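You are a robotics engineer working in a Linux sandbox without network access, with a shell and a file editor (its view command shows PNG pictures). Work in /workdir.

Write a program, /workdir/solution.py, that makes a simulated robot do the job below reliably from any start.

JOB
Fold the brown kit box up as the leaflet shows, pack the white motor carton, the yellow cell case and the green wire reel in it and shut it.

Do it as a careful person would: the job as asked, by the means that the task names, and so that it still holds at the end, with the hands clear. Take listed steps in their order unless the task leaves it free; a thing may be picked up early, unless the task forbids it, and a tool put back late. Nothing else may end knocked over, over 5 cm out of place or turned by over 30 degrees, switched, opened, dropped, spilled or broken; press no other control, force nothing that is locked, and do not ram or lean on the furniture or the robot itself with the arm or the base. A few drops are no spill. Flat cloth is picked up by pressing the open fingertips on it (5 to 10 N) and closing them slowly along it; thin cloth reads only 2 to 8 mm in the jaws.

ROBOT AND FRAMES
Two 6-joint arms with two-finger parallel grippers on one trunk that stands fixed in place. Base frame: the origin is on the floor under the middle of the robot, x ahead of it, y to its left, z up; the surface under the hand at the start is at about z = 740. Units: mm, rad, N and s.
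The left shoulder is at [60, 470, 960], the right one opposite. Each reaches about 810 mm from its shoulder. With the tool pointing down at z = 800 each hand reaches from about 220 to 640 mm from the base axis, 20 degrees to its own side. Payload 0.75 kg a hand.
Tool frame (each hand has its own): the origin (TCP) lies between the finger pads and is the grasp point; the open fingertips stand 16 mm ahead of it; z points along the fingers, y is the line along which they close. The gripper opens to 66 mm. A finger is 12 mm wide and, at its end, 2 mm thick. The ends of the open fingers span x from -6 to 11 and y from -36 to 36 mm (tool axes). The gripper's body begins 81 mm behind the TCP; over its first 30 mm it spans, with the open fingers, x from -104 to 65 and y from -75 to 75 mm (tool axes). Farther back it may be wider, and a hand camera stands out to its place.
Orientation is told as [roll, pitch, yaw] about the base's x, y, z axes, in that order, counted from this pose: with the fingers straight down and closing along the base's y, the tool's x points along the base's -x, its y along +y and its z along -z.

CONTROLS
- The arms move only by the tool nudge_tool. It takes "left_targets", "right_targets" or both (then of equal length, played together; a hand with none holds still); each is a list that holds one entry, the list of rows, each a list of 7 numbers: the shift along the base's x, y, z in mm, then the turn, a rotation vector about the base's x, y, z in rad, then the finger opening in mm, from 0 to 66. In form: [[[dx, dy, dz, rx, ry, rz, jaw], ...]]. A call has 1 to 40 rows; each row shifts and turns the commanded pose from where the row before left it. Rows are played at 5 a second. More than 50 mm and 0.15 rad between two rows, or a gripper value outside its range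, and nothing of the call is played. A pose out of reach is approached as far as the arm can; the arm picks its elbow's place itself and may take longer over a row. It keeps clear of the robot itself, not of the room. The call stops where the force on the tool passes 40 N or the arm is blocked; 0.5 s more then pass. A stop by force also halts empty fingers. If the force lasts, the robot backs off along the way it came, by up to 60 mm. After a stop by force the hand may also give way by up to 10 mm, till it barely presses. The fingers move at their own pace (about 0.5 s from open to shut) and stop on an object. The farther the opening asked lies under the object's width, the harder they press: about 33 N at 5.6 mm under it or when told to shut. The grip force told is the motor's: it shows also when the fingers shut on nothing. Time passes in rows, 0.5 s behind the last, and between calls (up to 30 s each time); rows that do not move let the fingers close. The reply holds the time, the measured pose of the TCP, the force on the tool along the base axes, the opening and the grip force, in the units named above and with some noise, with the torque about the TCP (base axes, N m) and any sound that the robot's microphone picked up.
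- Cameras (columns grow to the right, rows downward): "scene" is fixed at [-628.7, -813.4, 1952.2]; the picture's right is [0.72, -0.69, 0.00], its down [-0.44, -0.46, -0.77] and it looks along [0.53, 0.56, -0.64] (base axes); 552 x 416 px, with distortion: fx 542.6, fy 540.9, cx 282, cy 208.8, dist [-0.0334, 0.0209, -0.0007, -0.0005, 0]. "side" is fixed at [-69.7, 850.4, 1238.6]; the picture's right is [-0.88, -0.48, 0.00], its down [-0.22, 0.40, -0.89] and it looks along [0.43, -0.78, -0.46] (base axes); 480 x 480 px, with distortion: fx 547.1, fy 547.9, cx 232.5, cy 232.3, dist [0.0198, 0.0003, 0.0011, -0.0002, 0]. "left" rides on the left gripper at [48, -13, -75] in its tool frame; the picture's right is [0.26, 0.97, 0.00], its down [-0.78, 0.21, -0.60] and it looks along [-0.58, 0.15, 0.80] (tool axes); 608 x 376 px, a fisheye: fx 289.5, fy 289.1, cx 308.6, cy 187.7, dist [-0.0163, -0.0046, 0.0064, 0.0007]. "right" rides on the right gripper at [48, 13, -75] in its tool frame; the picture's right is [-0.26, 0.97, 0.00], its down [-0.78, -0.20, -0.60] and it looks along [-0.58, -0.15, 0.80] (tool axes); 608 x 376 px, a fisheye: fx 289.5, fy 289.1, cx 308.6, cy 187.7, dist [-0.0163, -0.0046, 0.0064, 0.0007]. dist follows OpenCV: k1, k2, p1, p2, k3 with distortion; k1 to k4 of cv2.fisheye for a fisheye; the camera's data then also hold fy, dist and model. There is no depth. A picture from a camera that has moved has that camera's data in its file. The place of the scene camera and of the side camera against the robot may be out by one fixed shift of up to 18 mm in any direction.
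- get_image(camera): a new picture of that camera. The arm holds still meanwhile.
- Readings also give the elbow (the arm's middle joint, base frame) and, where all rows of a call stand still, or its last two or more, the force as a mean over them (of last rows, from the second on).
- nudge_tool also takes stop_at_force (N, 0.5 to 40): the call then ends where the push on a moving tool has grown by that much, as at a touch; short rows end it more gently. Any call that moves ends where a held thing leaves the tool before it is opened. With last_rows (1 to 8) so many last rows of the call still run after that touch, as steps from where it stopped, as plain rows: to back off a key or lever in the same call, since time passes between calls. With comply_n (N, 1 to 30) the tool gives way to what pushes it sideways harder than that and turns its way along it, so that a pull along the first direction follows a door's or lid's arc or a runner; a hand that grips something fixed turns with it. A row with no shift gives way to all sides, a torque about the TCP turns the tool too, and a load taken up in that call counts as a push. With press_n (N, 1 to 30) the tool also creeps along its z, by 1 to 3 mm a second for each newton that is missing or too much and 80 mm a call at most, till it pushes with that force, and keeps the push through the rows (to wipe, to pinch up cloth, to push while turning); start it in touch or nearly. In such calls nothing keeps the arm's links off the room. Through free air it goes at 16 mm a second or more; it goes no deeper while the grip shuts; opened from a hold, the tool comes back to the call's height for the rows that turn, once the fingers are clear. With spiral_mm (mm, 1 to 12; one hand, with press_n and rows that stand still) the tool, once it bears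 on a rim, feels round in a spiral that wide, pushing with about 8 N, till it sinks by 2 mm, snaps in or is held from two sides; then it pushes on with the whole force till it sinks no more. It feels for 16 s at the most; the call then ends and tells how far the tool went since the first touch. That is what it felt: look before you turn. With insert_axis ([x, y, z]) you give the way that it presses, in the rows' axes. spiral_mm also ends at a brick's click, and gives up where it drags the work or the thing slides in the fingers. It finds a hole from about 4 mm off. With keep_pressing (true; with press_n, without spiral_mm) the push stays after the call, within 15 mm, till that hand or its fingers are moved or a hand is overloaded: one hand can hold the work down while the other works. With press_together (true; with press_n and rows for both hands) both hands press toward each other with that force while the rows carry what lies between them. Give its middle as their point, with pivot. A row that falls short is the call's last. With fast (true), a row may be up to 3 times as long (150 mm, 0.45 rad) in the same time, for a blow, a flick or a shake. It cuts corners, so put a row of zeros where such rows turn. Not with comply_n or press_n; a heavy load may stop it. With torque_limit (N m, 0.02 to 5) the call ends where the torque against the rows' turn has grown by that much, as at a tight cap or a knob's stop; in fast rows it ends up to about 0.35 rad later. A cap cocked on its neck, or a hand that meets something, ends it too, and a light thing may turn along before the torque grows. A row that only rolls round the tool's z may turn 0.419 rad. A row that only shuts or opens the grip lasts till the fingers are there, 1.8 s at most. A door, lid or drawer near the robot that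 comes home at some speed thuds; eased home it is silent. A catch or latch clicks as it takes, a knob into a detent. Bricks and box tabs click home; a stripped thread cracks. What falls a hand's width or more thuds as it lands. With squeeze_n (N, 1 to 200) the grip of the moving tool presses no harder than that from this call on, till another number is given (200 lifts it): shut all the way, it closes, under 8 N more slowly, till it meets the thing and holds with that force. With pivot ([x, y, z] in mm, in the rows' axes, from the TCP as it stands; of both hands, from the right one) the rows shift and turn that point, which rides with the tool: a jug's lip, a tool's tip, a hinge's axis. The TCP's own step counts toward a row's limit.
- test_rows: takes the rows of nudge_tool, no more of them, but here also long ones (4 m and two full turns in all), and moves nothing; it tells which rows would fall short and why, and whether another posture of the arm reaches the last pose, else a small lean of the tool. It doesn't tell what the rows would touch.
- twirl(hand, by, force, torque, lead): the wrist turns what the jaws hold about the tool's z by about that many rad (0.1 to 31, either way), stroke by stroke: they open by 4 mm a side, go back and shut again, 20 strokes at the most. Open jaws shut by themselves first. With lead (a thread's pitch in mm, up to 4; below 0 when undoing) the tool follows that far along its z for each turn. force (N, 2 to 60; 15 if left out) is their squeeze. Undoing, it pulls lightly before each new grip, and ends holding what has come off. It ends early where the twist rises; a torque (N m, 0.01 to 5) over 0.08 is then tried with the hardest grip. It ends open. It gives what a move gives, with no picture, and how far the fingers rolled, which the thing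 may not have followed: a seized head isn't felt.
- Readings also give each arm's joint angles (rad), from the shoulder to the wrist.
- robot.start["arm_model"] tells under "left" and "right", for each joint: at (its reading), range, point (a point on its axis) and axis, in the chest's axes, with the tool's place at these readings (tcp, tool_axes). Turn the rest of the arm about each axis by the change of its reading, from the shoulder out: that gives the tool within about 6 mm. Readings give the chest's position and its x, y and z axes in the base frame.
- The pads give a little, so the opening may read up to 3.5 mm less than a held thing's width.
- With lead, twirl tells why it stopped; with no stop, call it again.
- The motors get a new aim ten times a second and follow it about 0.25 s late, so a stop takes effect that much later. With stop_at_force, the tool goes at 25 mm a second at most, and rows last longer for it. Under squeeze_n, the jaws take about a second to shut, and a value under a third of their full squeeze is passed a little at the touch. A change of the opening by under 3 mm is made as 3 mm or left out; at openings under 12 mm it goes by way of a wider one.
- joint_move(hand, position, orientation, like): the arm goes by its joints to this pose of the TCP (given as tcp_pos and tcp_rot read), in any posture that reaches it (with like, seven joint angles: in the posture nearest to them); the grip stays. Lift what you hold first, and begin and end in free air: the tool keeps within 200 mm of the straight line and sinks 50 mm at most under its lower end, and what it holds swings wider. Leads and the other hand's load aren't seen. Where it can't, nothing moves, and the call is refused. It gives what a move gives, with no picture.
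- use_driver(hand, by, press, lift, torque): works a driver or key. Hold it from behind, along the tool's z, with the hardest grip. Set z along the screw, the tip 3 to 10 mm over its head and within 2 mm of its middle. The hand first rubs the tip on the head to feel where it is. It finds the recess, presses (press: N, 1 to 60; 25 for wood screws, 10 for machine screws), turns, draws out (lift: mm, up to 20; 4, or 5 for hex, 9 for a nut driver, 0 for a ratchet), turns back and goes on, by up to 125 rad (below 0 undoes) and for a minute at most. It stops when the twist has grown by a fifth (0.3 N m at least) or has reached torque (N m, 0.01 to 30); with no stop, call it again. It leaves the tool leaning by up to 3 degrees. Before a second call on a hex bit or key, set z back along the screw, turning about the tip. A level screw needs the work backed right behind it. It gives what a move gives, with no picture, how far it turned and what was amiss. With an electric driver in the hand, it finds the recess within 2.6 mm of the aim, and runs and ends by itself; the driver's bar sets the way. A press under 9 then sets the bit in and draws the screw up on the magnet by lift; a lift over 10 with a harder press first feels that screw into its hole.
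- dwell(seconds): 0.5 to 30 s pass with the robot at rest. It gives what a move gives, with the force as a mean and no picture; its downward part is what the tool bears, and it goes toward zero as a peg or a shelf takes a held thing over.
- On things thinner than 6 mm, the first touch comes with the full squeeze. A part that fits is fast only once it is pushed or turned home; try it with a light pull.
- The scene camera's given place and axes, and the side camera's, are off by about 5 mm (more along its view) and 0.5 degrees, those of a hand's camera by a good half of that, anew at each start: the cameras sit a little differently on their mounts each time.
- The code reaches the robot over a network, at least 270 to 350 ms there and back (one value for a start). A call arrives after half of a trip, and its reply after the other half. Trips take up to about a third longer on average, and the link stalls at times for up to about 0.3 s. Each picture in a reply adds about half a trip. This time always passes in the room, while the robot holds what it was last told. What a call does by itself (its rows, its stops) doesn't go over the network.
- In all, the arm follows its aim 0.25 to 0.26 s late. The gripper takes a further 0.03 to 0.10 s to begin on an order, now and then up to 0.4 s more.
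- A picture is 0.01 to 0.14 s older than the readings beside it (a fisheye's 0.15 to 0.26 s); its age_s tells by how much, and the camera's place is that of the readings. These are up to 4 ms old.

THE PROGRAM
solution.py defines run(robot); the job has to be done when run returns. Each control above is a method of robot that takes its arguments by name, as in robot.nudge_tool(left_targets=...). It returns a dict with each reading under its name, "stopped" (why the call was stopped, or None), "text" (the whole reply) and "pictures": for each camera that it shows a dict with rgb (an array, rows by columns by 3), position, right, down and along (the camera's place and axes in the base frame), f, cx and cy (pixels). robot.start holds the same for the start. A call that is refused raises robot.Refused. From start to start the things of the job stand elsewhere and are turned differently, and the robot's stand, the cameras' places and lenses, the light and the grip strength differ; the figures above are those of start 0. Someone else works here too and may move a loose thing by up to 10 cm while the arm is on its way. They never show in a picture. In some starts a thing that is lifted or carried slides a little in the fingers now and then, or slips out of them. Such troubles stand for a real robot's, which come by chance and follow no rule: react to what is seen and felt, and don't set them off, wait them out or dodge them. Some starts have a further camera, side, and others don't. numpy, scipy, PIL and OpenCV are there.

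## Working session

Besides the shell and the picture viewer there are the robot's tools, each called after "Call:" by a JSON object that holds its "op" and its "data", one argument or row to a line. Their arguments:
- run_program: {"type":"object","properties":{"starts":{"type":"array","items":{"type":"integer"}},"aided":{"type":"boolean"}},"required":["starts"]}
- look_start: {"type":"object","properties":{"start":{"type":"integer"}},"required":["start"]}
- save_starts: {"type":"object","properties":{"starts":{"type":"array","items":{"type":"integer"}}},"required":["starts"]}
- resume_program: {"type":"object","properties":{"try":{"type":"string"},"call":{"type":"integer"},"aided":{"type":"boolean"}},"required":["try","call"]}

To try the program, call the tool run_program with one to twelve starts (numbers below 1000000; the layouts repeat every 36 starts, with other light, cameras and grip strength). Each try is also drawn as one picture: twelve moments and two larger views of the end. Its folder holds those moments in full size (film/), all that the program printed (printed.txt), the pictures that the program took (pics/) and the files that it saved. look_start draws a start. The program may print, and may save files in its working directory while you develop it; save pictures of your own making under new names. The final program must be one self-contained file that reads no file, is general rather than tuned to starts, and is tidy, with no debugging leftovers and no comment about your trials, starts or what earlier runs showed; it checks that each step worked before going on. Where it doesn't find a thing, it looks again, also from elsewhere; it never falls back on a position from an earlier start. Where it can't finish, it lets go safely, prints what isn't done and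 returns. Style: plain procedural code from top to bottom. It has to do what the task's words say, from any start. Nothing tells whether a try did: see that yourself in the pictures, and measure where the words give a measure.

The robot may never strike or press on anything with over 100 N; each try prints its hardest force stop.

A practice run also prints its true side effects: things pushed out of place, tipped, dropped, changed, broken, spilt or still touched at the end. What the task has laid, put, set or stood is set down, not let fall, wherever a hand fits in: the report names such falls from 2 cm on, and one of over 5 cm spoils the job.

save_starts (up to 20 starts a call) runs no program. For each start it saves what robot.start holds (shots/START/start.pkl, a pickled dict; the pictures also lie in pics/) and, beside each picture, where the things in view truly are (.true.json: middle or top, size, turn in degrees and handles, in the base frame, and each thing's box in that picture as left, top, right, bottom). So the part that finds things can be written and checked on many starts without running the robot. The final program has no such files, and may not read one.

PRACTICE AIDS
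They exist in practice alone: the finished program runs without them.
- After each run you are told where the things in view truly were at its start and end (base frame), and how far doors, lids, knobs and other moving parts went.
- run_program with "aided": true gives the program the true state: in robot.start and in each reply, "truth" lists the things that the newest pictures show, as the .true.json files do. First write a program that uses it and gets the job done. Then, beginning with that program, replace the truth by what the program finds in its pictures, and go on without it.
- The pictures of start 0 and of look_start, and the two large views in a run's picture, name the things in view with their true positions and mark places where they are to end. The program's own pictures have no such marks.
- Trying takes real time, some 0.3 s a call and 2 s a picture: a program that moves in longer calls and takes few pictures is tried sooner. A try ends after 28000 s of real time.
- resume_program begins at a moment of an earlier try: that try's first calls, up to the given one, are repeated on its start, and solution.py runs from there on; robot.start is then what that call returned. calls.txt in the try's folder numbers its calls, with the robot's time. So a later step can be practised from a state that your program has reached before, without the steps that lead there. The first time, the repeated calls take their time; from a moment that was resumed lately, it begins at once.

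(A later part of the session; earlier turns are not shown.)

Call:
{"op": "run_program", "data": {
  "starts": [0,1,3,6,7,8,9,10,11,12],
  "aided": true
}}

```text
start 0: the program ran to its end; ended at 1218 s after 651 calls; force stops 0; side effects: none; picture: runs/113_start0/film.png
truly, at the start (base frame, mm): brown kit box middle [279.0, 133.0, 741.0], turned 180.0 degrees; white motor carton middle [361.0, 479.0, 755.0], turned -155.0 degrees; brown kit box inside top [279.0, 131.0, 743.0], turned 180.0 degrees; yellow cell case middle [301.0, -301.0, 751.0], turned -146.0 degrees; green wire reel middle [394.0, 368.0, 754.0], turned -99.0 degrees; brown kit box back wall middle [279.0, 16.0, 741.0], turned to -0.0 degrees (shut 90.0, open 0.0); brown kit box right back ear middle [168.0, 17.0, 741.0], turned to 0.0 degrees (shut 90.0, open 0.0); brown kit box left back ear middle [389.0, 17.0, 741.0], turned to 0.0 degrees (shut 90.0, open 0.0); brown kit box right side middle [168.0, 133.0, 741.0], turned to 0.0 degrees (shut 90.0, open 0.0); brown kit box left side middle [390.0, 133.0, 741.0], turned to 0.0 degrees (shut 90.0, open 0.0); brown kit box lid middle [278.0, -95.0, 741.0], turned to 0.0 degrees (shut 90.0, open 0.0); brown kit box right lid wing middle [177.0, -98.0, 741.0], turned to 0.0 degrees (shut 90.0, open 0.0); brown kit box left lid wing middle [379.0, -98.0, 741.0], turned to 0.0 degrees (shut 90.0, open 0.0); brown kit box front wall middle [279.0, 249.0, 741.0], turned to -0.0 degrees (shut 90.0, open 0.0); brown kit box wall top middle [279.0, 277.0, 741.0], turned to -0.0 degrees (shut 90.0, open 0.0); brown kit box right front ear middle [168.0, 250.0, 741.0], turned to -0.0 degrees (shut 90.0, open 0.0)
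truly, at the end (base frame, mm): brown kit box middle [448.0, 7.0, 741.0], turned 90.0 degrees; white motor carton middle [468.0, 39.0, 758.0], turned -180.0 degrees; brown kit box inside top [447.0, 7.0, 743.0], turned 90.0 degrees; yellow cell case middle [465.0, -28.0, 754.0], turned 0.0 degrees; green wire reel middle [395.0, 8.0, 757.0], turned -68.0 degrees; brown kit box right side middle [448.0, 94.0, 766.0], turned to 89.6 degrees (shut 90.0, open 0.0); brown kit box right lid wing middle [446.0, 90.0, 768.0], turned to 87.9 degrees (shut 90.0, open 0.0); brown kit box left side middle [449.0, -79.0, 766.0], turned to 91.1 degrees (shut 90.0, open 0.0); brown kit box left lid wing middle [447.0, -76.0, 768.0], turned to 88.0 degrees (shut 90.0, open 0.0); brown kit box left back ear middle [360.0, -52.0, 765.0], turned to 89.9 degrees (shut 90.0, open 0.0); brown kit box lid middle [444.0, 7.0, 787.0], turned to 91.9 degrees (shut 90.0, open 0.0); brown kit box left front ear middle [537.0, -49.0, 765.0], turned to 89.6 degrees (shut 90.0, open 0.0); brown kit box back wall middle [357.0, 6.0, 766.0], turned to 90.4 degrees (shut 90.0, open 0.0); brown kit box wall top middle [537.0, 8.0, 791.0], turned to 90.4 degrees (shut 90.0, open 0.0); brown kit box lid flap middle [526.0, 8.0, 764.0], turned to 97.8 degrees (shut 90.0, open 0.0); brown kit box inner wall middle [533.0, 8.0, 766.0], turned to 88.8 degrees (shut 90.0, open 0.0)
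truly, parts that move: brown kit box back wall turns from 90 (shut) to 0 (open) degrees: -0 at the start, -2.2 to 90.5 on the way, 90.4 at the end; brown kit box right back ear turns from 90 (shut) to 0 (open) degrees: 0 at the start, -75.6 to 154.1 on the way, 90 at the end; brown kit box left back ear turns from 90 (shut) to 0 (open) degrees: 0 at the start, -76.3 to 155.5 on the way, 89.9 at the end; brown kit box right side turns from 90 (shut) to 0 (open) degrees: 0 at the start, 0 to 160.1 on the way, 89.6 at the end; brown kit box left side turns from 90 (shut) to 0 (open) degrees: 0 at the start, 0 to 160.3 on the way, 91.1 at the end; brown kit box lid turns from 90 (shut) to 0 (open) degrees: 0 at the start, -1.1 to 91.9 on the way, 91.9 at the end; brown kit box right lid wing turns from 90 (shut) to 0 (open) degrees: 0 at the start, 0 to 135 on the way, 87.9 at the end; brown kit box left lid wing turns from 90 (shut) to 0 (open) degrees: 0 at the start, 0 to 134.6 on the way, 88 at the end
The box is folded, packed and shut.

start 1: the program ran to its end; ended at 1351 s after 745 calls; force stops 2, the hardest at 40 N; side effects: none; picture: runs/113_start1/film.png
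truly, at the start (base frame, mm): brown kit box middle [446.0, 82.0, 741.0], turned 168.0 degrees; white motor carton middle [637.0, 466.0, 755.0], turned 142.0 degrees; brown kit box inside top [446.0, 80.0, 743.0], turned 168.0 degrees; yellow cell case middle [535.0, -374.0, 751.0], turned -113.0 degrees; green wire reel middle [513.0, 460.0, 754.0], turned 64.0 degrees; brown kit box inner wall middle [482.0, 249.0, 741.0], turned to 0.0 degrees (shut 90.0, open 0.0); brown kit box wall top middle [477.0, 223.0, 741.0], turned to -0.0 degrees (shut 90.0, open 0.0); brown kit box right front ear middle [362.0, 220.0, 741.0], turned to -0.0 degrees (shut 90.0, open 0.0); brown kit box front wall middle [471.0, 195.0, 741.0], turned to -0.0 degrees (shut 90.0, open 0.0); brown kit box right back ear middle [313.0, -8.0, 741.0], turned to 0.0 degrees (shut 90.0, open 0.0); brown kit box back wall middle [421.0, -32.0, 741.0], turned to -0.0 degrees (shut 90.0, open 0.0); brown kit box right lid wing middle [298.0, -122.0, 741.0], turned to 0.0 degrees (shut 90.0, open 0.0); brown kit box lid middle [398.0, -140.0, 741.0], turned to 0.0 degrees (shut 90.0, open 0.0); brown kit box left front ear middle [579.0, 173.0, 741.0], turned to -0.0 degrees (shut 90.0, open 0.0); brown kit box right side middle [337.0, 105.0, 741.0], turned to 0.0 degrees (shut 90.0, open 0.0); brown kit box left back ear middle [530.0, -55.0, 741.0], turned to 0.0 degrees (shut 90.0, open 0.0)
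truly, at the end (base frame, mm): brown kit box middle [467.0, 20.0, 741.0], turned 93.0 degrees; white motor carton middle [476.0, 51.0, 758.0], turned -177.0 degrees; brown kit box inside top [465.0, 20.0, 743.0], turned 93.0 degrees; yellow cell case middle [484.0, -14.0, 754.0], turned -178.0 degrees; green wire reel middle [413.0, 19.0, 757.0], turned 66.0 degrees; brown kit box right lid wing middle [461.0, 103.0, 769.0], turned to 88.0 degrees (shut 90.0, open 0.0); brown kit box right side middle [463.0, 106.0, 766.0], turned to 90.6 degrees (shut 90.0, open 0.0); brown kit box left lid wing middle [468.0, -62.0, 769.0], turned to 88.1 degrees (shut 90.0, open 0.0); brown kit box left side middle [471.0, -66.0, 766.0], turned to 91.3 degrees (shut 90.0, open 0.0); brown kit box right back ear middle [376.0, 75.0, 766.0], turned to 89.6 degrees (shut 90.0, open 0.0); brown kit box left back ear middle [381.0, -42.0, 765.0], turned to 89.6 degrees (shut 90.0, open 0.0); brown kit box right front ear middle [553.0, 81.0, 766.0], turned to 89.6 degrees (shut 90.0, open 0.0); brown kit box lid middle [462.0, 20.0, 788.0], turned to 91.7 degrees (shut 90.0, open 0.0); brown kit box left front ear middle [558.0, -32.0, 765.0], turned to 89.6 degrees (shut 90.0, open 0.0); brown kit box back wall middle [375.0, 16.0, 766.0], turned to 89.7 degrees (shut 90.0, open 0.0); brown kit box wall top middle [555.0, 24.0, 791.0], turned to 87.7 degrees (shut 90.0, open 0.0)
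truly, parts that move: brown kit box inner wall turns from 90 (shut) to 0 (open) degrees: 0 at the start, 0 to 138.1 on the way, 91.4 at the end; brown kit box wall top turns from 90 (shut) to 0 (open) degrees: -0 at the start, -0.2 to 92.9 on the way, 87.7 at the end; brown kit box right front ear turns from 90 (shut) to 0 (open) degrees: -0 at the start, -75 to 154.1 on the way, 89.6 at the end; brown kit box front wall turns from 90 (shut) to 0 (open) degrees: -0 at the start, -6.6 to 90.7 on the way, 89.4 at the end; brown kit box right back ear turns from 90 (shut) to 0 (open) degrees: 0 at the start, -74.9 to 154.6 on the way, 89.6 at the end; brown kit box back wall turns from 90 (shut) to 0 (open) degrees: -0 at the start, -2.2 to 90.5 on the way, 89.7 at the end; brown kit box right lid wing turns from 90 (shut) to 0 (open) degrees: 0 at the start, 0 to 133.2 on the way, 88 at the end; brown kit box lid turns from 90 (shut) to 0 (open) degrees: 0 at the start, -1.1 to 91.9 on the way, 91.7 at the end
folding the side+ panel: stopped in row 19 (left hand): the force on the tool passed its limit at 40 N (the readings are from after the stop); the commanded pose is now the measured one
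folding the side+ panel: the side+ panel slipped from the fingers
letting go with the left hand: stopped in row 2 (left hand): the force on the tool passed its limit at 40 N (the readings are from after the stop); the commanded pose is now the measured one
packing the motor carton: the motor carton is not in the fingers
The box is folded, packed and shut.

start 3: the program ran to its end; ended at 1316 s after 675 calls; force stops 0; side effects: none; picture: runs/113_start3/film.png
truly, at the start (base frame, mm): brown kit box middle [480.0, 70.0, 741.0], turned 148.0 degrees; white motor carton middle [461.0, 416.0, 755.0], turned -14.0 degrees; brown kit box inside top [479.0, 69.0, 743.0], turned 148.0 degrees; yellow cell case middle [417.0, -436.0, 751.0], turned -123.0 degrees; green wire reel middle [447.0, 294.0, 754.0], turned 146.0 degrees; brown kit box right lid wing middle [272.0, -72.0, 741.0], turned to 0.0 degrees (shut 90.0, open 0.0); brown kit box right back ear middle [324.0, 31.0, 741.0], turned to 0.0 degrees (shut 90.0, open 0.0); brown kit box lid middle [359.0, -123.0, 741.0], turned to -0.0 degrees (shut 90.0, open 0.0); brown kit box back wall middle [418.0, -29.0, 741.0], turned to -0.0 degrees (shut 90.0, open 0.0); brown kit box right front ear middle [448.0, 228.0, 741.0], turned to -0.0 degrees (shut 90.0, open 0.0); brown kit box right side middle [386.0, 129.0, 741.0], turned to 0.0 degrees (shut 90.0, open 0.0); brown kit box lid flap middle [303.0, -213.0, 741.0], turned to 0.0 degrees (shut 90.0, open 0.0); brown kit box left lid wing middle [443.0, -179.0, 741.0], turned to 0.0 degrees (shut 90.0, open 0.0); brown kit box left back ear middle [513.0, -87.0, 741.0], turned to 0.0 degrees (shut 90.0, open 0.0); brown kit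 box front wall middle [542.0, 169.0, 741.0], turned to -0.0 degrees (shut 90.0, open 0.0); brown kit box wall top middle [556.0, 192.0, 741.0], turned to -0.0 degrees (shut 90.0, open 0.0)
truly, at the end (base frame, mm): brown kit box middle [468.0, 17.0, 741.0], turned 91.0 degrees; white motor carton middle [487.0, 49.0, 758.0], turned -178.0 degrees; brown kit box inside top [467.0, 17.0, 743.0], turned 91.0 degrees; yellow cell case middle [490.0, -17.0, 754.0], turned -179.0 degrees; green wire reel middle [417.0, 16.0, 757.0], turned -168.0 degrees; brown kit box right lid wing middle [464.0, 99.0, 769.0], turned to 88.0 degrees (shut 90.0, open 0.0); brown kit box right side middle [466.0, 103.0, 766.0], turned to 90.6 degrees (shut 90.0, open 0.0); brown kit box left lid wing middle [468.0, -66.0, 769.0], turned to 88.1 degrees (shut 90.0, open 0.0); brown kit box left side middle [470.0, -69.0, 766.0], turned to 91.3 degrees (shut 90.0, open 0.0); brown kit box right back ear middle [379.0, 73.0, 766.0], turned to 89.6 degrees (shut 90.0, open 0.0); brown kit box left back ear middle [381.0, -44.0, 765.0], turned to 89.6 degrees (shut 90.0, open 0.0); brown kit box right front ear middle [555.0, 76.0, 766.0], turned to 89.6 degrees (shut 90.0, open 0.0); brown kit box lid middle [463.0, 17.0, 788.0], turned to 91.8 degrees (shut 90.0, open 0.0); brown kit box left front ear middle [558.0, -38.0, 765.0], turned to 89.6 degrees (shut 90.0, open 0.0); brown kit box back wall middle [377.0, 15.0, 766.0], turned to 90.0 degrees (shut 90.0, open 0.0); brown kit box wall top middle [557.0, 19.0, 791.0], turned to 87.9 degrees (shut 90.0, open 0.0)
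truly, parts that move: brown kit box right lid wing turns from 90 (shut) to 0 (open) degrees: 0 at the start, 0 to 131.7 on the way, 88 at the end; brown kit box right back ear turns from 90 (shut) to 0 (open) degrees: 0 at the start, -73.3 to 154.3 on the way, 89.6 at the end; brown kit box lid turns from 90 (shut) to 0 (open) degrees: -0 at the start, -1.1 to 91.9 on the way, 91.8 at the end; brown kit box back wall turns from 90 (shut) to 0 (open) degrees: -0 at the start, -2.2 to 90.5 on the way, 90 at the end; brown kit box right front ear turns from 90 (shut) to 0 (open) degrees: -0 at the start, -73.3 to 154.5 on the way, 89.6 at the end; brown kit box right side turns from 90 (shut) to 0 (open) degrees: 0 at the start, -0.5 to 159.4 on the way, 90.6 at the end; brown kit box lid flap turns from 90 (shut) to 0 (open) degrees: 0 at the start, 0 to 167.2 on the way, 97.2 at the end; brown kit box left lid wing turns from 90 (shut) to 0 (open) degrees: 0 at the start, 0 to 130.2 on the way, 88.1 at the end
The box is folded, packed and shut.

start 6: the program ran to its end; ended at 1475 s after 864 calls; force stops 2, the hardest at 40 N; side effects: none; picture: runs/113_start6/film.png
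truly, at the start (base frame, mm): brown kit box middle [385.0, 111.0, 741.0], turned 150.0 degrees; white motor carton middle [320.0, 371.0, 755.0], turned -158.0 degrees; brown kit box inside top [384.0, 110.0, 743.0], turned 150.0 degrees; yellow cell case middle [301.0, -320.0, 751.0], turned -92.0 degrees; green wire reel middle [443.0, 453.0, 754.0], turned -102.0 degrees; brown kit box back wall middle [327.0, 10.0, 741.0], turned to -0.0 degrees (shut 90.0, open 0.0); brown kit box left back ear middle [423.0, -45.0, 741.0], turned to 0.0 degrees (shut 90.0, open 0.0); brown kit box lid middle [271.0, -86.0, 741.0], turned to -0.0 degrees (shut 90.0, open 0.0); brown kit box left lid wing middle [357.0, -139.0, 741.0], turned to 0.0 degrees (shut 90.0, open 0.0); brown kit box right back ear middle [231.0, 66.0, 741.0], turned to 0.0 degrees (shut 90.0, open 0.0); brown kit box left side middle [481.0, 55.0, 741.0], turned to 0.0 degrees (shut 90.0, open 0.0); brown kit box right lid wing middle [182.0, -38.0, 741.0], turned to 0.0 degrees (shut 90.0, open 0.0); brown kit box lid flap middle [218.0, -178.0, 741.0], turned to 0.0 degrees (shut 90.0, open 0.0); brown kit box right side middle [289.0, 167.0, 741.0], turned to 0.0 degrees (shut 90.0, open 0.0); brown kit box front wall middle [443.0, 212.0, 741.0], turned to -0.0 degrees (shut 90.0, open 0.0); brown kit box right front ear middle [348.0, 268.0, 741.0], turned to -0.0 degrees (shut 90.0, open 0.0)
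truly, at the end (base frame, mm): brown kit box middle [568.0, 18.0, 741.0], turned 95.0 degrees; white motor carton middle [582.0, 52.0, 758.0], turned 4.0 degrees; brown kit box inside top [567.0, 17.0, 743.0], turned 95.0 degrees; yellow cell case middle [586.0, -14.0, 754.0], turned 4.0 degrees; green wire reel middle [512.0, 14.0, 757.0], turned -97.0 degrees; brown kit box right lid wing middle [462.0, 96.0, 868.0], turned to 76.5 degrees (shut 90.0, open 0.0); brown kit box left lid wing middle [475.0, -77.0, 868.0], turned to 76.0 degrees (shut 90.0, open 0.0); brown kit box lid flap middle [474.0, 10.0, 947.0], turned to 98.9 degrees (shut 90.0, open 0.0); brown kit box lid middle [450.0, 8.0, 865.0], turned to 43.3 degrees (shut 90.0, open 0.0); brown kit box right back ear middle [475.0, 70.0, 766.0], turned to 88.3 degrees (shut 90.0, open 0.0); brown kit box right side middle [561.0, 104.0, 766.0], turned to 89.0 degrees (shut 90.0, open 0.0); brown kit box left back ear middle [484.0, -49.0, 766.0], turned to 88.1 degrees (shut 90.0, open 0.0); brown kit box left side middle [575.0, -69.0, 766.0], turned to 88.9 degrees (shut 90.0, open 0.0); brown kit box back wall middle [461.0, 9.0, 760.0], turned to 49.6 degrees (shut 90.0, open 0.0); brown kit box right front ear middle [652.0, 82.0, 767.0], turned to 89.6 degrees (shut 90.0, open 0.0); brown kit box wall top middle [657.0, 25.0, 791.0], turned to 85.5 degrees (shut 90.0, open 0.0)
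truly, parts that move: brown kit box back wall turns from 90 (shut) to 0 (open) degrees: -0 at the start, -2.3 to 90.5 on the way, 49.6 at the end; brown kit box left back ear turns from 90 (shut) to 0 (open) degrees: 0 at the start, -73.1 to 154.8 on the way, 88.1 at the end; brown kit box lid turns from 90 (shut) to 0 (open) degrees: -0 at the start, -1.1 to 77.9 on the way, 43.3 at the end; brown kit box left lid wing turns from 90 (shut) to 0 (open) degrees: 0 at the start, 0 to 133.3 on the way, 76 at the end; brown kit box right back ear turns from 90 (shut) to 0 (open) degrees: 0 at the start, -76.7 to 154.7 on the way, 88.3 at the end; brown kit box left side turns from 90 (shut) to 0 (open) degrees: 0 at the start, 0 to 159.3 on the way, 88.9 at the end; brown kit box right lid wing turns from 90 (shut) to 0 (open) degrees: 0 at the start, 0 to 134.8 on the way, 76.5 at the end; brown kit box lid flap turns from 90 (shut) to 0 (open) degrees: 0 at the start, 0 to 170.3 on the way, 98.9 at the end
nded pose is now the measured one
pressing the tabs home: stopped in row 3 (right hand): the force on the tool passed its limit at 40 N (the readings are from after the stop); the commanded pose is now the measured one
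sliding the box into place: the left hand cannot reach the place
sliding the box into place: the left hand cannot reach the place
sliding the box into place: the left hand cannot reach the place
sliding the box into place: the left hand cannot reach the place
sliding the box into place: the left hand cannot reach the place
sliding the box into place: the left hand cannot reach the place
shutting the lid: sliding the box into place did not work
sliding the box into place: the left hand cannot reach the place
sliding the box into place: the left hand cannot reach the place
sliding the box into place: the left hand cannot reach the place
sliding the box into place: the left hand cannot reach the place
sliding the box into place: the left hand cannot reach the place
sliding the box into place: the left hand cannot reach the place
shutting the lid: sliding the box into place did not work
sliding the box into place: the left hand cannot reach the place
sliding the box into place: the left hand cannot reach the place
sliding the box into place: the left hand cannot reach the place
sliding the box into place: the left hand cannot reach the place
sliding the box into place: the left hand cannot reach the place
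sliding the box into place: the left hand cannot reach the place
shutting the lid: sliding the box into place did not work
sliding the box into place: the left hand cannot reach the place
sliding the box into place: the left hand cannot reach the place
sliding the box into place: the left hand cannot reach the place
sliding the box into place: the left hand cannot reach the place
sliding the box into place: the left hand cannot reach the place
sliding the box into place: the left hand cannot reach the place
shutting the lid: sliding the box into place did not work
sliding the box into place: the left hand cannot reach the place
sliding the box into place: the left hand cannot reach the place
sliding the box into place: the left hand cannot reach the place
sliding the box into place: the left hand cannot reach the place
sliding the box into place: the left hand cannot reach the place
sliding the box into place: the left hand cannot reach the place
shutting the lid: sliding the box into place did not work
Not done: shutting the lid did not work.

start 7: the program ran to its end; ended at 1420 s after 749 calls; force stops 3, the hardest at 40 N; side effects: none; picture: runs/113_start7/film.png
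truly, at the start (base frame, mm): brown kit box middle [472.0, 63.0, 741.0], turned 149.0 degrees; white motor carton middle [691.0, 274.0, 755.0], turned -141.0 degrees; brown kit box inside top [471.0, 62.0, 743.0], turned 149.0 degrees; yellow cell case middle [391.0, -355.0, 751.0], turned 157.0 degrees; green wire reel middle [371.0, 304.0, 754.0], turned -40.0 degrees; brown kit box right front ear middle [438.0, 221.0, 741.0], turned to -0.0 degrees (shut 90.0, open 0.0); brown kit box right side middle [377.0, 120.0, 741.0], turned to 0.0 degrees (shut 90.0, open 0.0); brown kit box front wall middle [532.0, 163.0, 741.0], turned to -0.0 degrees (shut 90.0, open 0.0); brown kit box wall top middle [547.0, 187.0, 741.0], turned to -0.0 degrees (shut 90.0, open 0.0); brown kit box lid middle [355.0, -132.0, 741.0], turned to 0.0 degrees (shut 90.0, open 0.0); brown kit box inner wall middle [561.0, 210.0, 741.0], turned to 0.0 degrees (shut 90.0, open 0.0); brown kit box back wall middle [412.0, -37.0, 741.0], turned to -0.0 degrees (shut 90.0, open 0.0); brown kit box right lid wing middle [267.0, -82.0, 741.0], turned to 0.0 degrees (shut 90.0, open 0.0); brown kit box right back ear middle [317.0, 21.0, 741.0], turned to 0.0 degrees (shut 90.0, open 0.0); brown kit box left lid wing middle [440.0, -187.0, 741.0], turned to 0.0 degrees (shut 90.0, open 0.0); brown kit box left back ear middle [508.0, -93.0, 741.0], turned to 0.0 degrees (shut 90.0, open 0.0)
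truly, at the end (base frame, mm): brown kit box middle [477.0, 7.0, 741.0], turned 91.0 degrees; white motor carton middle [482.0, 64.0, 761.0], turned 178.0 degrees; brown kit box inside top [476.0, 7.0, 743.0], turned 91.0 degrees; yellow cell case middle [493.0, -27.0, 754.0], turned 0.0 degrees; green wire reel middle [421.0, 6.0, 757.0], turned -23.0 degrees; brown kit box left lid wing middle [477.0, -76.0, 769.0], turned to 88.1 degrees (shut 90.0, open 0.0); brown kit box left side middle [479.0, -79.0, 766.0], turned to 91.2 degrees (shut 90.0, open 0.0); brown kit box right lid wing middle [473.0, 90.0, 769.0], turned to 88.0 degrees (shut 90.0, open 0.0); brown kit box right side middle [476.0, 93.0, 766.0], turned to 90.7 degrees (shut 90.0, open 0.0); brown kit box left back ear middle [390.0, -53.0, 765.0], turned to 89.6 degrees (shut 90.0, open 0.0); brown kit box right back ear middle [388.0, 64.0, 766.0], turned to 89.6 degrees (shut 90.0, open 0.0); brown kit box lid middle [472.0, 7.0, 788.0], turned to 91.8 degrees (shut 90.0, open 0.0); brown kit box left front ear middle [567.0, -48.0, 765.0], turned to 89.6 degrees (shut 90.0, open 0.0); brown kit box right front ear middle [565.0, 66.0, 766.0], turned to 89.6 degrees (shut 90.0, open 0.0); brown kit box back wall middle [386.0, 5.0, 766.0], turned to 89.7 degrees (shut 90.0, open 0.0); brown kit box wall top middle [566.0, 9.0, 791.0], turned to 89.3 degrees (shut 90.0, open 0.0)
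truly, parts that move: brown kit box right front ear turns from 90 (shut) to 0 (open) degrees: -0 at the start, -73.2 to 154.5 on the way, 89.6 at the end; brown kit box right side turns from 90 (shut) to 0 (open) degrees: 0 at the start, 0 to 159.3 on the way, 90.7 at the end; brown kit box front wall turns from 90 (shut) to 0 (open) degrees: -0 at the start, -7.6 to 90.7 on the way, 89.4 at the end; brown kit box wall top turns from 90 (shut) to 0 (open) degrees: -0 at the start, -0.2 to 94.6 on the way, 89.3 at the end; brown kit box lid turns from 90 (shut) to 0 (open) degrees: 0 at the start, -1.1 to 91.9 on the way, 91.8 at the end; brown kit box inner wall turns from 90 (shut) to 0 (open) degrees: 0 at the start, 0 to 139.1 on the way, 89.9 at the end; brown kit box back wall turns from 90 (shut) to 0 (open) degrees: -0 at the start, -2.2 to 90.5 on the way, 89.7 at the end; brown kit box right lid wing turns from 90 (shut) to 0 (open) degrees: 0 at the start, 0 to 131.4 on the way, 88 at the end
folding the side- panel: the robot has eased off
pressing the tabs home: stopped in row 3 (right hand): the force on the tool passed its limit at 40 N (the readings are from after the stop); the commanded pose is now the measured one
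pressing the tabs home: stopped in row 3 (right hand): the force on the tool passed its limit at 40 N (the readings are from after the stop); the commanded pose is now the measured one
pressing the tabs home: stopped in row 1 (right hand): the force on the tool passed its limit at 40 N (the readings are from after the stop); the commanded pose is now the measured one
pressing the tabs home: the robot has eased off
The box is folded, packed and shut.

start 8: the program ran to its end; ended at 1447 s after 762 calls; force stops 1, the hardest at 40 N; side effects: none; picture: runs/113_start8/film.png
truly, at the start (base frame, mm): brown kit box middle [441.0, 72.0, 741.0], turned 174.0 degrees; white motor carton middle [570.0, 294.0, 755.0], turned 59.0 degrees; brown kit box inside top [441.0, 70.0, 743.0], turned 174.0 degrees; yellow cell case middle [561.0, -455.0, 751.0], turned -21.0 degrees; green wire reel middle [534.0, 426.0, 754.0], turned -53.0 degrees; brown kit box right lid wing middle [317.0, -147.0, 741.0], turned to 0.0 degrees (shut 90.0, open 0.0); brown kit box right back ear middle [319.0, -32.0, 741.0], turned to 0.0 degrees (shut 90.0, open 0.0); brown kit box lid middle [418.0, -154.0, 741.0], turned to 0.0 degrees (shut 90.0, open 0.0); brown kit box back wall middle [429.0, -44.0, 741.0], turned to -0.0 degrees (shut 90.0, open 0.0); brown kit box right front ear middle [343.0, 200.0, 741.0], turned to -0.0 degrees (shut 90.0, open 0.0); brown kit box front wall middle [453.0, 188.0, 741.0], turned to -0.0 degrees (shut 90.0, open 0.0); brown kit box wall top middle [456.0, 215.0, 741.0], turned to -0.0 degrees (shut 90.0, open 0.0); brown kit box lid flap middle [407.0, -260.0, 741.0], turned to 0.0 degrees (shut 90.0, open 0.0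); brown kit box inner wall middle [459.0, 243.0, 741.0], turned to 0.0 degrees (shut 90.0, open 0.0); brown kit box right side middle [330.0, 83.0, 741.0], turned to 0.0 degrees (shut 90.0, open 0.0); brown kit box left lid wing middle [518.0, -168.0, 741.0], turned to 0.0 degrees (shut 90.0, open 0.0)
truly, at the end (base frame, mm): brown kit box middle [468.0, 11.0, 741.0], turned 91.0 degrees; white motor carton middle [483.0, 42.0, 758.0], turned -179.0 degrees; brown kit box inside top [466.0, 11.0, 743.0], turned 91.0 degrees; yellow cell case middle [484.0, -22.0, 754.0], turned -180.0 degrees; green wire reel middle [414.0, 8.0, 757.0], turned -52.0 degrees; brown kit box right lid wing middle [464.0, 93.0, 769.0], turned to 88.0 degrees (shut 90.0, open 0.0); brown kit box right side middle [466.0, 97.0, 766.0], turned to 90.6 degrees (shut 90.0, open 0.0); brown kit box left lid wing middle [467.0, -72.0, 769.0], turned to 88.1 degrees (shut 90.0, open 0.0); brown kit box left side middle [469.0, -75.0, 766.0], turned to 91.2 degrees (shut 90.0, open 0.0); brown kit box right back ear middle [378.0, 68.0, 766.0], turned to 89.6 degrees (shut 90.0, open 0.0); brown kit box left back ear middle [380.0, -49.0, 765.0], turned to 89.6 degrees (shut 90.0, open 0.0); brown kit box right front ear middle [555.0, 69.0, 766.0], turned to 89.6 degrees (shut 90.0, open 0.0); brown kit box lid middle [462.0, 11.0, 788.0], turned to 91.8 degrees (shut 90.0, open 0.0); brown kit box left front ear middle [557.0, -44.0, 765.0], turned to 89.6 degrees (shut 90.0, open 0.0); brown kit box back wall middle [376.0, 9.0, 766.0], turned to 89.7 degrees (shut 90.0, open 0.0); brown kit box wall top middle [556.0, 12.0, 791.0], turned to 86.5 degrees (shut 90.0, open 0.0)
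truly, parts that move: brown kit box right lid wing turns from 90 (shut) to 0 (open) degrees: 0 at the start, 0 to 132.4 on the way, 88 at the end; brown kit box right back ear turns from 90 (shut) to 0 (open) degrees: 0 at the start, -76 to 154.3 on the way, 89.6 at the end; brown kit box lid turns from 90 (shut) to 0 (open) degrees: 0 at the start, -1.1 to 91.9 on the way, 91.8 at the end; brown kit box back wall turns from 90 (shut) to 0 (open) degrees: -0 at the start, -2.2 to 90.5 on the way, 89.7 at the end; brown kit box right front ear turns from 90 (shut) to 0 (open) degrees: -0 at the start, -76 to 154 on the way, 89.6 at the end; brown kit box front wall turns from 90 (shut) to 0 (open) degrees: -0 at the start, -6.2 to 90.7 on the way, 89.4 at the end; brown kit box wall top turns from 90 (shut) to 0 (open) degrees: -0 at the start, -0.1 to 91.1 on the way, 86.5 at the end; brown kit box lid flap turns from 90 (shut) to 0 (open) degrees: 0 at the start, 0 to 169.3 on the way, 98.5 at the end
folding the side+ panel: stopped in row 18 (left hand): the force on the tool passed its limit at 40 N (the readings are from after the stop); the commanded pose is now the measured one
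folding the side+ panel: the side+ panel slipped from the fingers
packing the cell case: the cell case is not in the fingers
The box is folded, packed and shut.

start 9: the program ran to its end; ended at 1294 s after 721 calls; force stops 1, the hardest at 40 N; side effects: none; picture: runs/113_start9/film.png
truly, at the start (base frame, mm): brown kit box middle [359.0, 115.0, 741.0], turned -153.0 degrees; white motor carton middle [347.0, 408.0, 755.0], turned 122.0 degrees; brown kit box inside top [360.0, 113.0, 743.0], turned -153.0 degrees; yellow cell case middle [433.0, -281.0, 751.0], turned 0.0 degrees; green wire reel middle [508.0, 380.0, 754.0], turned 45.0 degrees; brown kit box right back ear middle [312.0, -38.0, 741.0], turned to 0.0 degrees (shut 90.0, open 0.0); brown kit box right side middle [260.0, 65.0, 741.0], turned to 0.0 degrees (shut 90.0, open 0.0); brown kit box left front ear middle [405.0, 270.0, 741.0], turned to -0.0 degrees (shut 90.0, open 0.0); brown kit box back wall middle [412.0, 11.0, 741.0], turned to -0.0 degrees (shut 90.0, open 0.0); brown kit box inner wall middle [281.0, 268.0, 741.0], turned to 0.0 degrees (shut 90.0, open 0.0); brown kit box right lid wing middle [373.0, -136.0, 741.0], turned to 0.0 degrees (shut 90.0, open 0.0); brown kit box wall top middle [294.0, 244.0, 741.0], turned to -0.0 degrees (shut 90.0, open 0.0); brown kit box front wall middle [306.0, 219.0, 741.0], turned to -0.0 degrees (shut 90.0, open 0.0); brown kit box right front ear middle [207.0, 169.0, 741.0], turned to -0.0 degrees (shut 90.0, open 0.0); brown kit box lid middle [462.0, -88.0, 741.0], turned to 0.0 degrees (shut 90.0, open 0.0); brown kit box left side middle [458.0, 165.0, 741.0], turned to 0.0 degrees (shut 90.0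, open 0.0)
truly, at the end (base frame, mm): brown kit box middle [488.0, 16.0, 741.0], turned 91.0 degrees; white motor carton middle [506.0, 48.0, 758.0], turned 0.0 degrees; brown kit box inside top [486.0, 16.0, 743.0], turned 91.0 degrees; yellow cell case middle [506.0, -20.0, 754.0], turned -179.0 degrees; green wire reel middle [437.0, 14.0, 757.0], turned 60.0 degrees; brown kit box right side middle [486.0, 103.0, 766.0], turned to 89.4 degrees (shut 90.0, open 0.0); brown kit box right lid wing middle [484.0, 99.0, 768.0], turned to 87.8 degrees (shut 90.0, open 0.0); brown kit box left side middle [489.0, -70.0, 766.0], turned to 91.2 degrees (shut 90.0, open 0.0); brown kit box left lid wing middle [487.0, -67.0, 768.0], turned to 88.1 degrees (shut 90.0, open 0.0); brown kit box left back ear middle [401.0, -44.0, 765.0], turned to 89.9 degrees (shut 90.0, open 0.0); brown kit box right back ear middle [398.0, 73.0, 766.0], turned to 89.9 degrees (shut 90.0, open 0.0); box leaflet middle [678.0, 175.0, 873.0], turned -88.0 degrees; brown kit box lid middle [483.0, 16.0, 787.0], turned to 91.8 degrees (shut 90.0, open 0.0); brown kit box back wall middle [396.0, 14.0, 766.0], turned to 90.4 degrees (shut 90.0, open 0.0); brown kit box left front ear middle [577.0, -39.0, 765.0], turned to 89.6 degrees (shut 90.0, open 0.0); brown kit box wall top middle [576.0, 18.0, 791.0], turned to 85.9 degrees (shut 90.0, open 0.0)
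truly, parts that move: brown kit box right back ear turns from 90 (shut) to 0 (open) degrees: 0 at the start, -73.2 to 153.9 on the way, 89.9 at the end; brown kit box right side turns from 90 (shut) to 0 (open) degrees: 0 at the start, 0 to 159.3 on the way, 89.4 at the end; brown kit box left front ear turns from 90 (shut) to 0 (open) degrees: -0 at the start, -75 to 155.6 on the way, 89.6 at the end; brown kit box back wall turns from 90 (shut) to 0 (open) degrees: -0 at the start, -2.2 to 90.5 on the way, 90.4 at the end; brown kit box inner wall turns from 90 (shut) to 0 (open) degrees: 0 at the start, 0 to 140.9 on the way, 93.2 at the end; brown kit box right lid wing turns from 90 (shut) to 0 (open) degrees: 0 at the start, 0 to 132.7 on the way, 87.8 at the end; brown kit box wall top turns from 90 (shut) to 0 (open) degrees: -0 at the start, -0.1 to 88.6 on the way, 85.9 at the end; brown kit box front wall turns from 90 (shut) to 0 (open) degrees: -0 at the start, -4.4 to 90.7 on the way, 89.4 at the end
folding the side+ panel: the side+ panel slipped from the fingers
pressing the tabs home: stopped in row 3 (right hand): the force on the tool passed its limit at 40 N (the readings are from after the stop); the commanded pose is now the measured one
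The box is folded, packed and shut.

start 10: the program ran to its end; ended at 1312 s after 715 calls; force stops 0; side effects: none; picture: runs/113_start10/film.png
truly, at the start (base frame, mm): brown kit box middle [461.0, 8.0, 741.0], turned 154.0 degrees; white motor carton middle [537.0, 289.0, 755.0], turned 47.0 degrees; brown kit box inside top [460.0, 7.0, 743.0], turned 154.0 degrees; yellow cell case middle [412.0, -428.0, 751.0], turned 173.0 degrees; green wire reel middle [292.0, 293.0, 754.0], turned -179.0 degrees; brown kit box right back ear middle [310.0, -46.0, 741.0], turned to 0.0 degrees (shut 90.0, open 0.0); brown kit box right lid wing middle [268.0, -153.0, 741.0], turned to 0.0 degrees (shut 90.0, open 0.0); brown kit box right front ear middle [414.0, 163.0, 741.0], turned to -0.0 degrees (shut 90.0, open 0.0); brown kit box right side middle [361.0, 58.0, 741.0], turned to 0.0 degrees (shut 90.0, open 0.0); brown kit box back wall middle [409.0, -96.0, 741.0], turned to -0.0 degrees (shut 90.0, open 0.0); brown kit box lid middle [360.0, -195.0, 741.0], turned to 0.0 degrees (shut 90.0, open 0.0); brown kit box front wall middle [513.0, 112.0, 741.0], turned to -0.0 degrees (shut 90.0, open 0.0); brown kit box wall top middle [525.0, 137.0, 741.0], turned to -0.0 degrees (shut 90.0, open 0.0); brown kit box lid flap middle [313.0, -291.0, 741.0], turned to 0.0 degrees (shut 90.0, open 0.0); brown kit box inner wall middle [537.0, 162.0, 741.0], turned to 0.0 degrees (shut 90.0, open 0.0); brown kit box left lid wing middle [449.0, -243.0, 741.0], turned to 0.0 degrees (shut 90.0, open 0.0)
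truly, at the end (base frame, mm): brown kit box middle [471.0, 6.0, 741.0], turned 91.0 degrees; white motor carton middle [489.0, 39.0, 758.0], turned -180.0 degrees; brown kit box inside top [470.0, 6.0, 743.0], turned 91.0 degrees; yellow cell case middle [486.0, -26.0, 754.0], turned 0.0 degrees; green wire reel middle [417.0, 5.0, 757.0], turned -133.0 degrees; brown kit box left lid wing middle [470.0, -76.0, 769.0], turned to 88.1 degrees (shut 90.0, open 0.0); brown kit box left side middle [472.0, -80.0, 766.0], turned to 91.2 degrees (shut 90.0, open 0.0); brown kit box right lid wing middle [468.0, 89.0, 769.0], turned to 88.0 degrees (shut 90.0, open 0.0); brown kit box right side middle [470.0, 93.0, 766.0], turned to 90.5 degrees (shut 90.0, open 0.0); brown kit box left back ear middle [384.0, -53.0, 765.0], turned to 89.6 degrees (shut 90.0, open 0.0); brown kit box right back ear middle [382.0, 64.0, 766.0], turned to 89.6 degrees (shut 90.0, open 0.0); brown kit box lid middle [466.0, 6.0, 788.0], turned to 91.7 degrees (shut 90.0, open 0.0); brown kit box left front ear middle [560.0, -49.0, 765.0], turned to 89.6 degrees (shut 90.0, open 0.0); brown kit box right front ear middle [559.0, 64.0, 766.0], turned to 89.6 degrees (shut 90.0, open 0.0); brown kit box back wall middle [380.0, 5.0, 766.0], turned to 89.7 degrees (shut 90.0, open 0.0); brown kit box wall top middle [560.0, 7.0, 791.0], turned to 85.8 degrees (shut 90.0, open 0.0)
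truly, parts that move: brown kit box right back ear turns from 90 (shut) to 0 (open) degrees: 0 at the start, -72.8 to 154.9 on the way, 89.6 at the end; brown kit box right lid wing turns from 90 (shut) to 0 (open) degrees: 0 at the start, 0 to 133.5 on the way, 88 at the end; brown kit box right front ear turns from 90 (shut) to 0 (open) degrees: -0 at the start, -72.9 to 154.1 on the way, 89.6 at the end; brown kit box right side turns from 90 (shut) to 0 (open) degrees: 0 at the start, 0 to 159.2 on the way, 90.5 at the end; brown kit box back wall turns from 90 (shut) to 0 (open) degrees: -0 at the start, -2.2 to 90.5 on the way, 89.7 at the end; brown kit box lid turns from 90 (shut) to 0 (open) degrees: 0 at the start, -1.1 to 91.9 on the way, 91.7 at the end; brown kit box front wall turns from 90 (shut) to 0 (open) degrees: -0 at the start, -6.5 to 90.7 on the way, 89.4 at the end; brown kit box wall top turns from 90 (shut) to 0 (open) degrees: -0 at the start, -0.1 to 90.9 on the way, 85.8 at the end
The box is folded, packed and shut.

start 11: the program ran to its end; ended at 1259 s after 685 calls; force stops 0; side effects: none; picture: runs/113_start11/film.png
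truly, at the start (base frame, mm): brown kit box middle [456.0, 160.0, 741.0], turned 179.0 degrees; white motor carton middle [634.0, 448.0, 755.0], turned -137.0 degrees; brown kit box inside top [456.0, 158.0, 743.0], turned 179.0 degrees; yellow cell case middle [437.0, -360.0, 751.0], turned -99.0 degrees; green wire reel middle [503.0, 499.0, 754.0], turned -91.0 degrees; brown kit box right lid wing middle [351.0, -69.0, 741.0], turned to 0.0 degrees (shut 90.0, open 0.0); brown kit box right back ear middle [343.0, 46.0, 741.0], turned to 0.0 degrees (shut 90.0, open 0.0); brown kit box lid middle [452.0, -67.0, 741.0], turned to 0.0 degrees (shut 90.0, open 0.0); brown kit box back wall middle [454.0, 44.0, 741.0], turned to -0.0 degrees (shut 90.0, open 0.0); brown kit box lid flap middle [450.0, -174.0, 741.0], turned to 0.0 degrees (shut 90.0, open 0.0); brown kit box inner wall middle [459.0, 332.0, 741.0], turned to 0.0 degrees (shut 90.0, open 0.0); brown kit box wall top middle [458.0, 304.0, 741.0], turned to -0.0 degrees (shut 90.0, open 0.0); brown kit box front wall middle [458.0, 276.0, 741.0], turned to -0.0 degrees (shut 90.0, open 0.0); brown kit box left lid wing middle [553.0, -72.0, 741.0], turned to 0.0 degrees (shut 90.0, open 0.0); brown kit box right side middle [345.0, 162.0, 741.0], turned to 0.0 degrees (shut 90.0, open 0.0); brown kit box right front ear middle [347.0, 279.0, 741.0], turned to -0.0 degrees (shut 90.0, open 0.0)
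truly, at the end (base frame, mm): brown kit box middle [462.0, 18.0, 741.0], turned 92.0 degrees; white motor carton middle [472.0, 43.0, 758.0], turned 176.0 degrees; brown kit box inside top [460.0, 17.0, 743.0], turned 92.0 degrees; yellow cell case middle [478.0, -15.0, 754.0], turned 2.0 degrees; green wire reel middle [404.0, 16.0, 757.0], turned -87.0 degrees; brown kit box right side middle [458.0, 104.0, 766.0], turned to 89.4 degrees (shut 90.0, open 0.0); brown kit box right lid wing middle [456.0, 100.0, 768.0], turned to 87.8 degrees (shut 90.0, open 0.0); brown kit box left side middle [466.0, -68.0, 766.0], turned to 91.3 degrees (shut 90.0, open 0.0); brown kit box left lid wing middle [463.0, -65.0, 768.0], turned to 88.1 degrees (shut 90.0, open 0.0); brown kit box right back ear middle [371.0, 73.0, 766.0], turned to 89.8 degrees (shut 90.0, open 0.0); brown kit box left back ear middle [376.0, -45.0, 765.0], turned to 89.8 degrees (shut 90.0, open 0.0); brown kit box right front ear middle [548.0, 79.0, 766.0], turned to 89.6 degrees (shut 90.0, open 0.0); brown kit box lid middle [457.0, 17.0, 787.0], turned to 91.9 degrees (shut 90.0, open 0.0); brown kit box left front ear middle [553.0, -35.0, 765.0], turned to 89.6 degrees (shut 90.0, open 0.0); brown kit box back wall middle [370.0, 14.0, 766.0], turned to 90.3 degrees (shut 90.0, open 0.0); brown kit box wall top middle [550.0, 21.0, 791.0], turned to 85.6 degrees (shut 90.0, open 0.0)
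truly, parts that move: brown kit box right lid wing turns from 90 (shut) to 0 (open) degrees: 0 at the start, 0 to 133.8 on the way, 87.8 at the end; brown kit box right back ear turns from 90 (shut) to 0 (open) degrees: 0 at the start, -74.3 to 154.6 on the way, 89.8 at the end; brown kit box lid turns from 90 (shut) to 0 (open) degrees: 0 at the start, -1.1 to 91.9 on the way, 91.9 at the end; brown kit box back wall turns from 90 (shut) to 0 (open) degrees: -0 at the start, -2.7 to 90.5 on the way, 90.3 at the end; brown kit box lid flap turns from 90 (shut) to 0 (open) degrees: 0 at the start, 0 to 167.7 on the way, 97.1 at the end; brown kit box inner wall turns from 90 (shut) to 0 (open) degrees: 0 at the start, 0 to 139.2 on the way, 93.6 at the end; brown kit box wall top turns from 90 (shut) to 0 (open) degrees: -0 at the start, -0 to 93.1 on the way, 85.6 at the end; brown kit box front wall turns from 90 (shut) to 0 (open) degrees: -0 at the start, -6.5 to 90.7 on the way, 89.4 at the end
packing the motor carton: the motor carton is not in the fingers
The box is folded, packed and shut.

start 12: the program ran to its end; ended at 1298 s after 683 calls; force stops 0; side effects: none; picture: runs/113_start12/film.png
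truly, at the start (base frame, mm): brown kit box middle [484.0, 14.0, 741.0], turned 177.0 degrees; white motor carton middle [549.0, 335.0, 755.0], turned 42.0 degrees; brown kit box inside top [484.0, 13.0, 743.0], turned 177.0 degrees; yellow cell case middle [427.0, -408.0, 751.0], turned 103.0 degrees; green wire reel middle [350.0, 328.0, 754.0], turned -59.0 degrees; brown kit box right front ear middle [380.0, 137.0, 741.0], turned to -0.0 degrees (shut 90.0, open 0.0); brown kit box inner wall middle [494.0, 186.0, 741.0], turned to 0.0 degrees (shut 90.0, open 0.0); brown kit box wall top middle [492.0, 158.0, 741.0], turned to -0.0 degrees (shut 90.0, open 0.0); brown kit box front wall middle [491.0, 130.0, 741.0], turned to -0.0 degrees (shut 90.0, open 0.0); brown kit box right back ear middle [367.0, -95.0, 741.0], turned to 0.0 degrees (shut 90.0, open 0.0); brown kit box right lid wing middle [371.0, -211.0, 741.0], turned to 0.0 degrees (shut 90.0, open 0.0); brown kit box right side middle [373.0, 20.0, 741.0], turned to 0.0 degrees (shut 90.0, open 0.0); brown kit box back wall middle [478.0, -102.0, 741.0], turned to -0.0 degrees (shut 90.0, open 0.0); brown kit box left front ear middle [602.0, 126.0, 741.0], turned to -0.0 degrees (shut 90.0, open 0.0); brown kit box lid middle [472.0, -213.0, 741.0], turned to 0.0 degrees (shut 90.0, open 0.0); brown kit box lid flap middle [467.0, -319.0, 741.0], turned to 0.0 degrees (shut 90.0, open 0.0)
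truly, at the end (base frame, mm): brown kit box middle [463.0, 5.0, 741.0], turned 90.0 degrees; white motor carton middle [483.0, 37.0, 758.0], turned -180.0 degrees; brown kit box inside top [461.0, 5.0, 743.0], turned 90.0 degrees; yellow cell case middle [480.0, -28.0, 754.0], turned 0.0 degrees; green wire reel middle [408.0, 6.0, 757.0], turned -44.0 degrees; brown kit box left lid wing middle [460.0, -78.0, 769.0], turned to 88.1 degrees (shut 90.0, open 0.0); brown kit box left side middle [463.0, -81.0, 766.0], turned to 91.2 degrees (shut 90.0, open 0.0); brown kit box right lid wing middle [460.0, 87.0, 769.0], turned to 88.0 degrees (shut 90.0, open 0.0); brown kit box right side middle [463.0, 91.0, 766.0], turned to 90.7 degrees (shut 90.0, open 0.0); brown kit box left back ear middle [374.0, -54.0, 765.0], turned to 89.6 degrees (shut 90.0, open 0.0); brown kit box right back ear middle [374.0, 63.0, 766.0], turned to 89.6 degrees (shut 90.0, open 0.0); brown kit box lid middle [457.0, 5.0, 788.0], turned to 91.9 degrees (shut 90.0, open 0.0); brown kit box left front ear middle [551.0, -52.0, 765.0], turned to 89.6 degrees (shut 90.0, open 0.0); brown kit box right front ear middle [551.0, 61.0, 766.0], turned to 89.6 degrees (shut 90.0, open 0.0); brown kit box back wall middle [371.0, 5.0, 766.0], turned to 89.6 degrees (shut 90.0, open 0.0); brown kit box wall top middle [551.0, 4.0, 791.0], turned to 89.2 degrees (shut 90.0, open 0.0)
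truly, parts that move: brown kit box right front ear turns from 90 (shut) to 0 (open) degrees: -0 at the start, -73.1 to 154.8 on the way, 89.6 at the end; brown kit box inner wall turns from 90 (shut) to 0 (open) degrees: 0 at the start, 0 to 140.2 on the way, 90 at the end; brown kit box wall top turns from 90 (shut) to 0 (open) degrees: -0 at the start, -0 to 93 on the way, 89.2 at the end; brown kit box front wall turns from 90 (shut) to 0 (open) degrees: -0 at the start, -7.4 to 90.7 on the way, 89.4 at the end; brown kit box right back ear turns from 90 (shut) to 0 (open) degrees: 0 at the start, -73.1 to 154 on the way, 89.6 at the end; brown kit box right lid wing turns from 90 (shut) to 0 (open) degrees: 0 at the start, 0 to 132.2 on the way, 88 at the end; brown kit box right side turns from 90 (shut) to 0 (open) degrees: 0 at the start, 0 to 159.3 on the way, 90.7 at the end; brown kit box back wall turns from 90 (shut) to 0 (open) degrees: -0 at the start, -2.4 to 90.5 on the way, 89.6 at the end
The box is folded, packed and shut.
```

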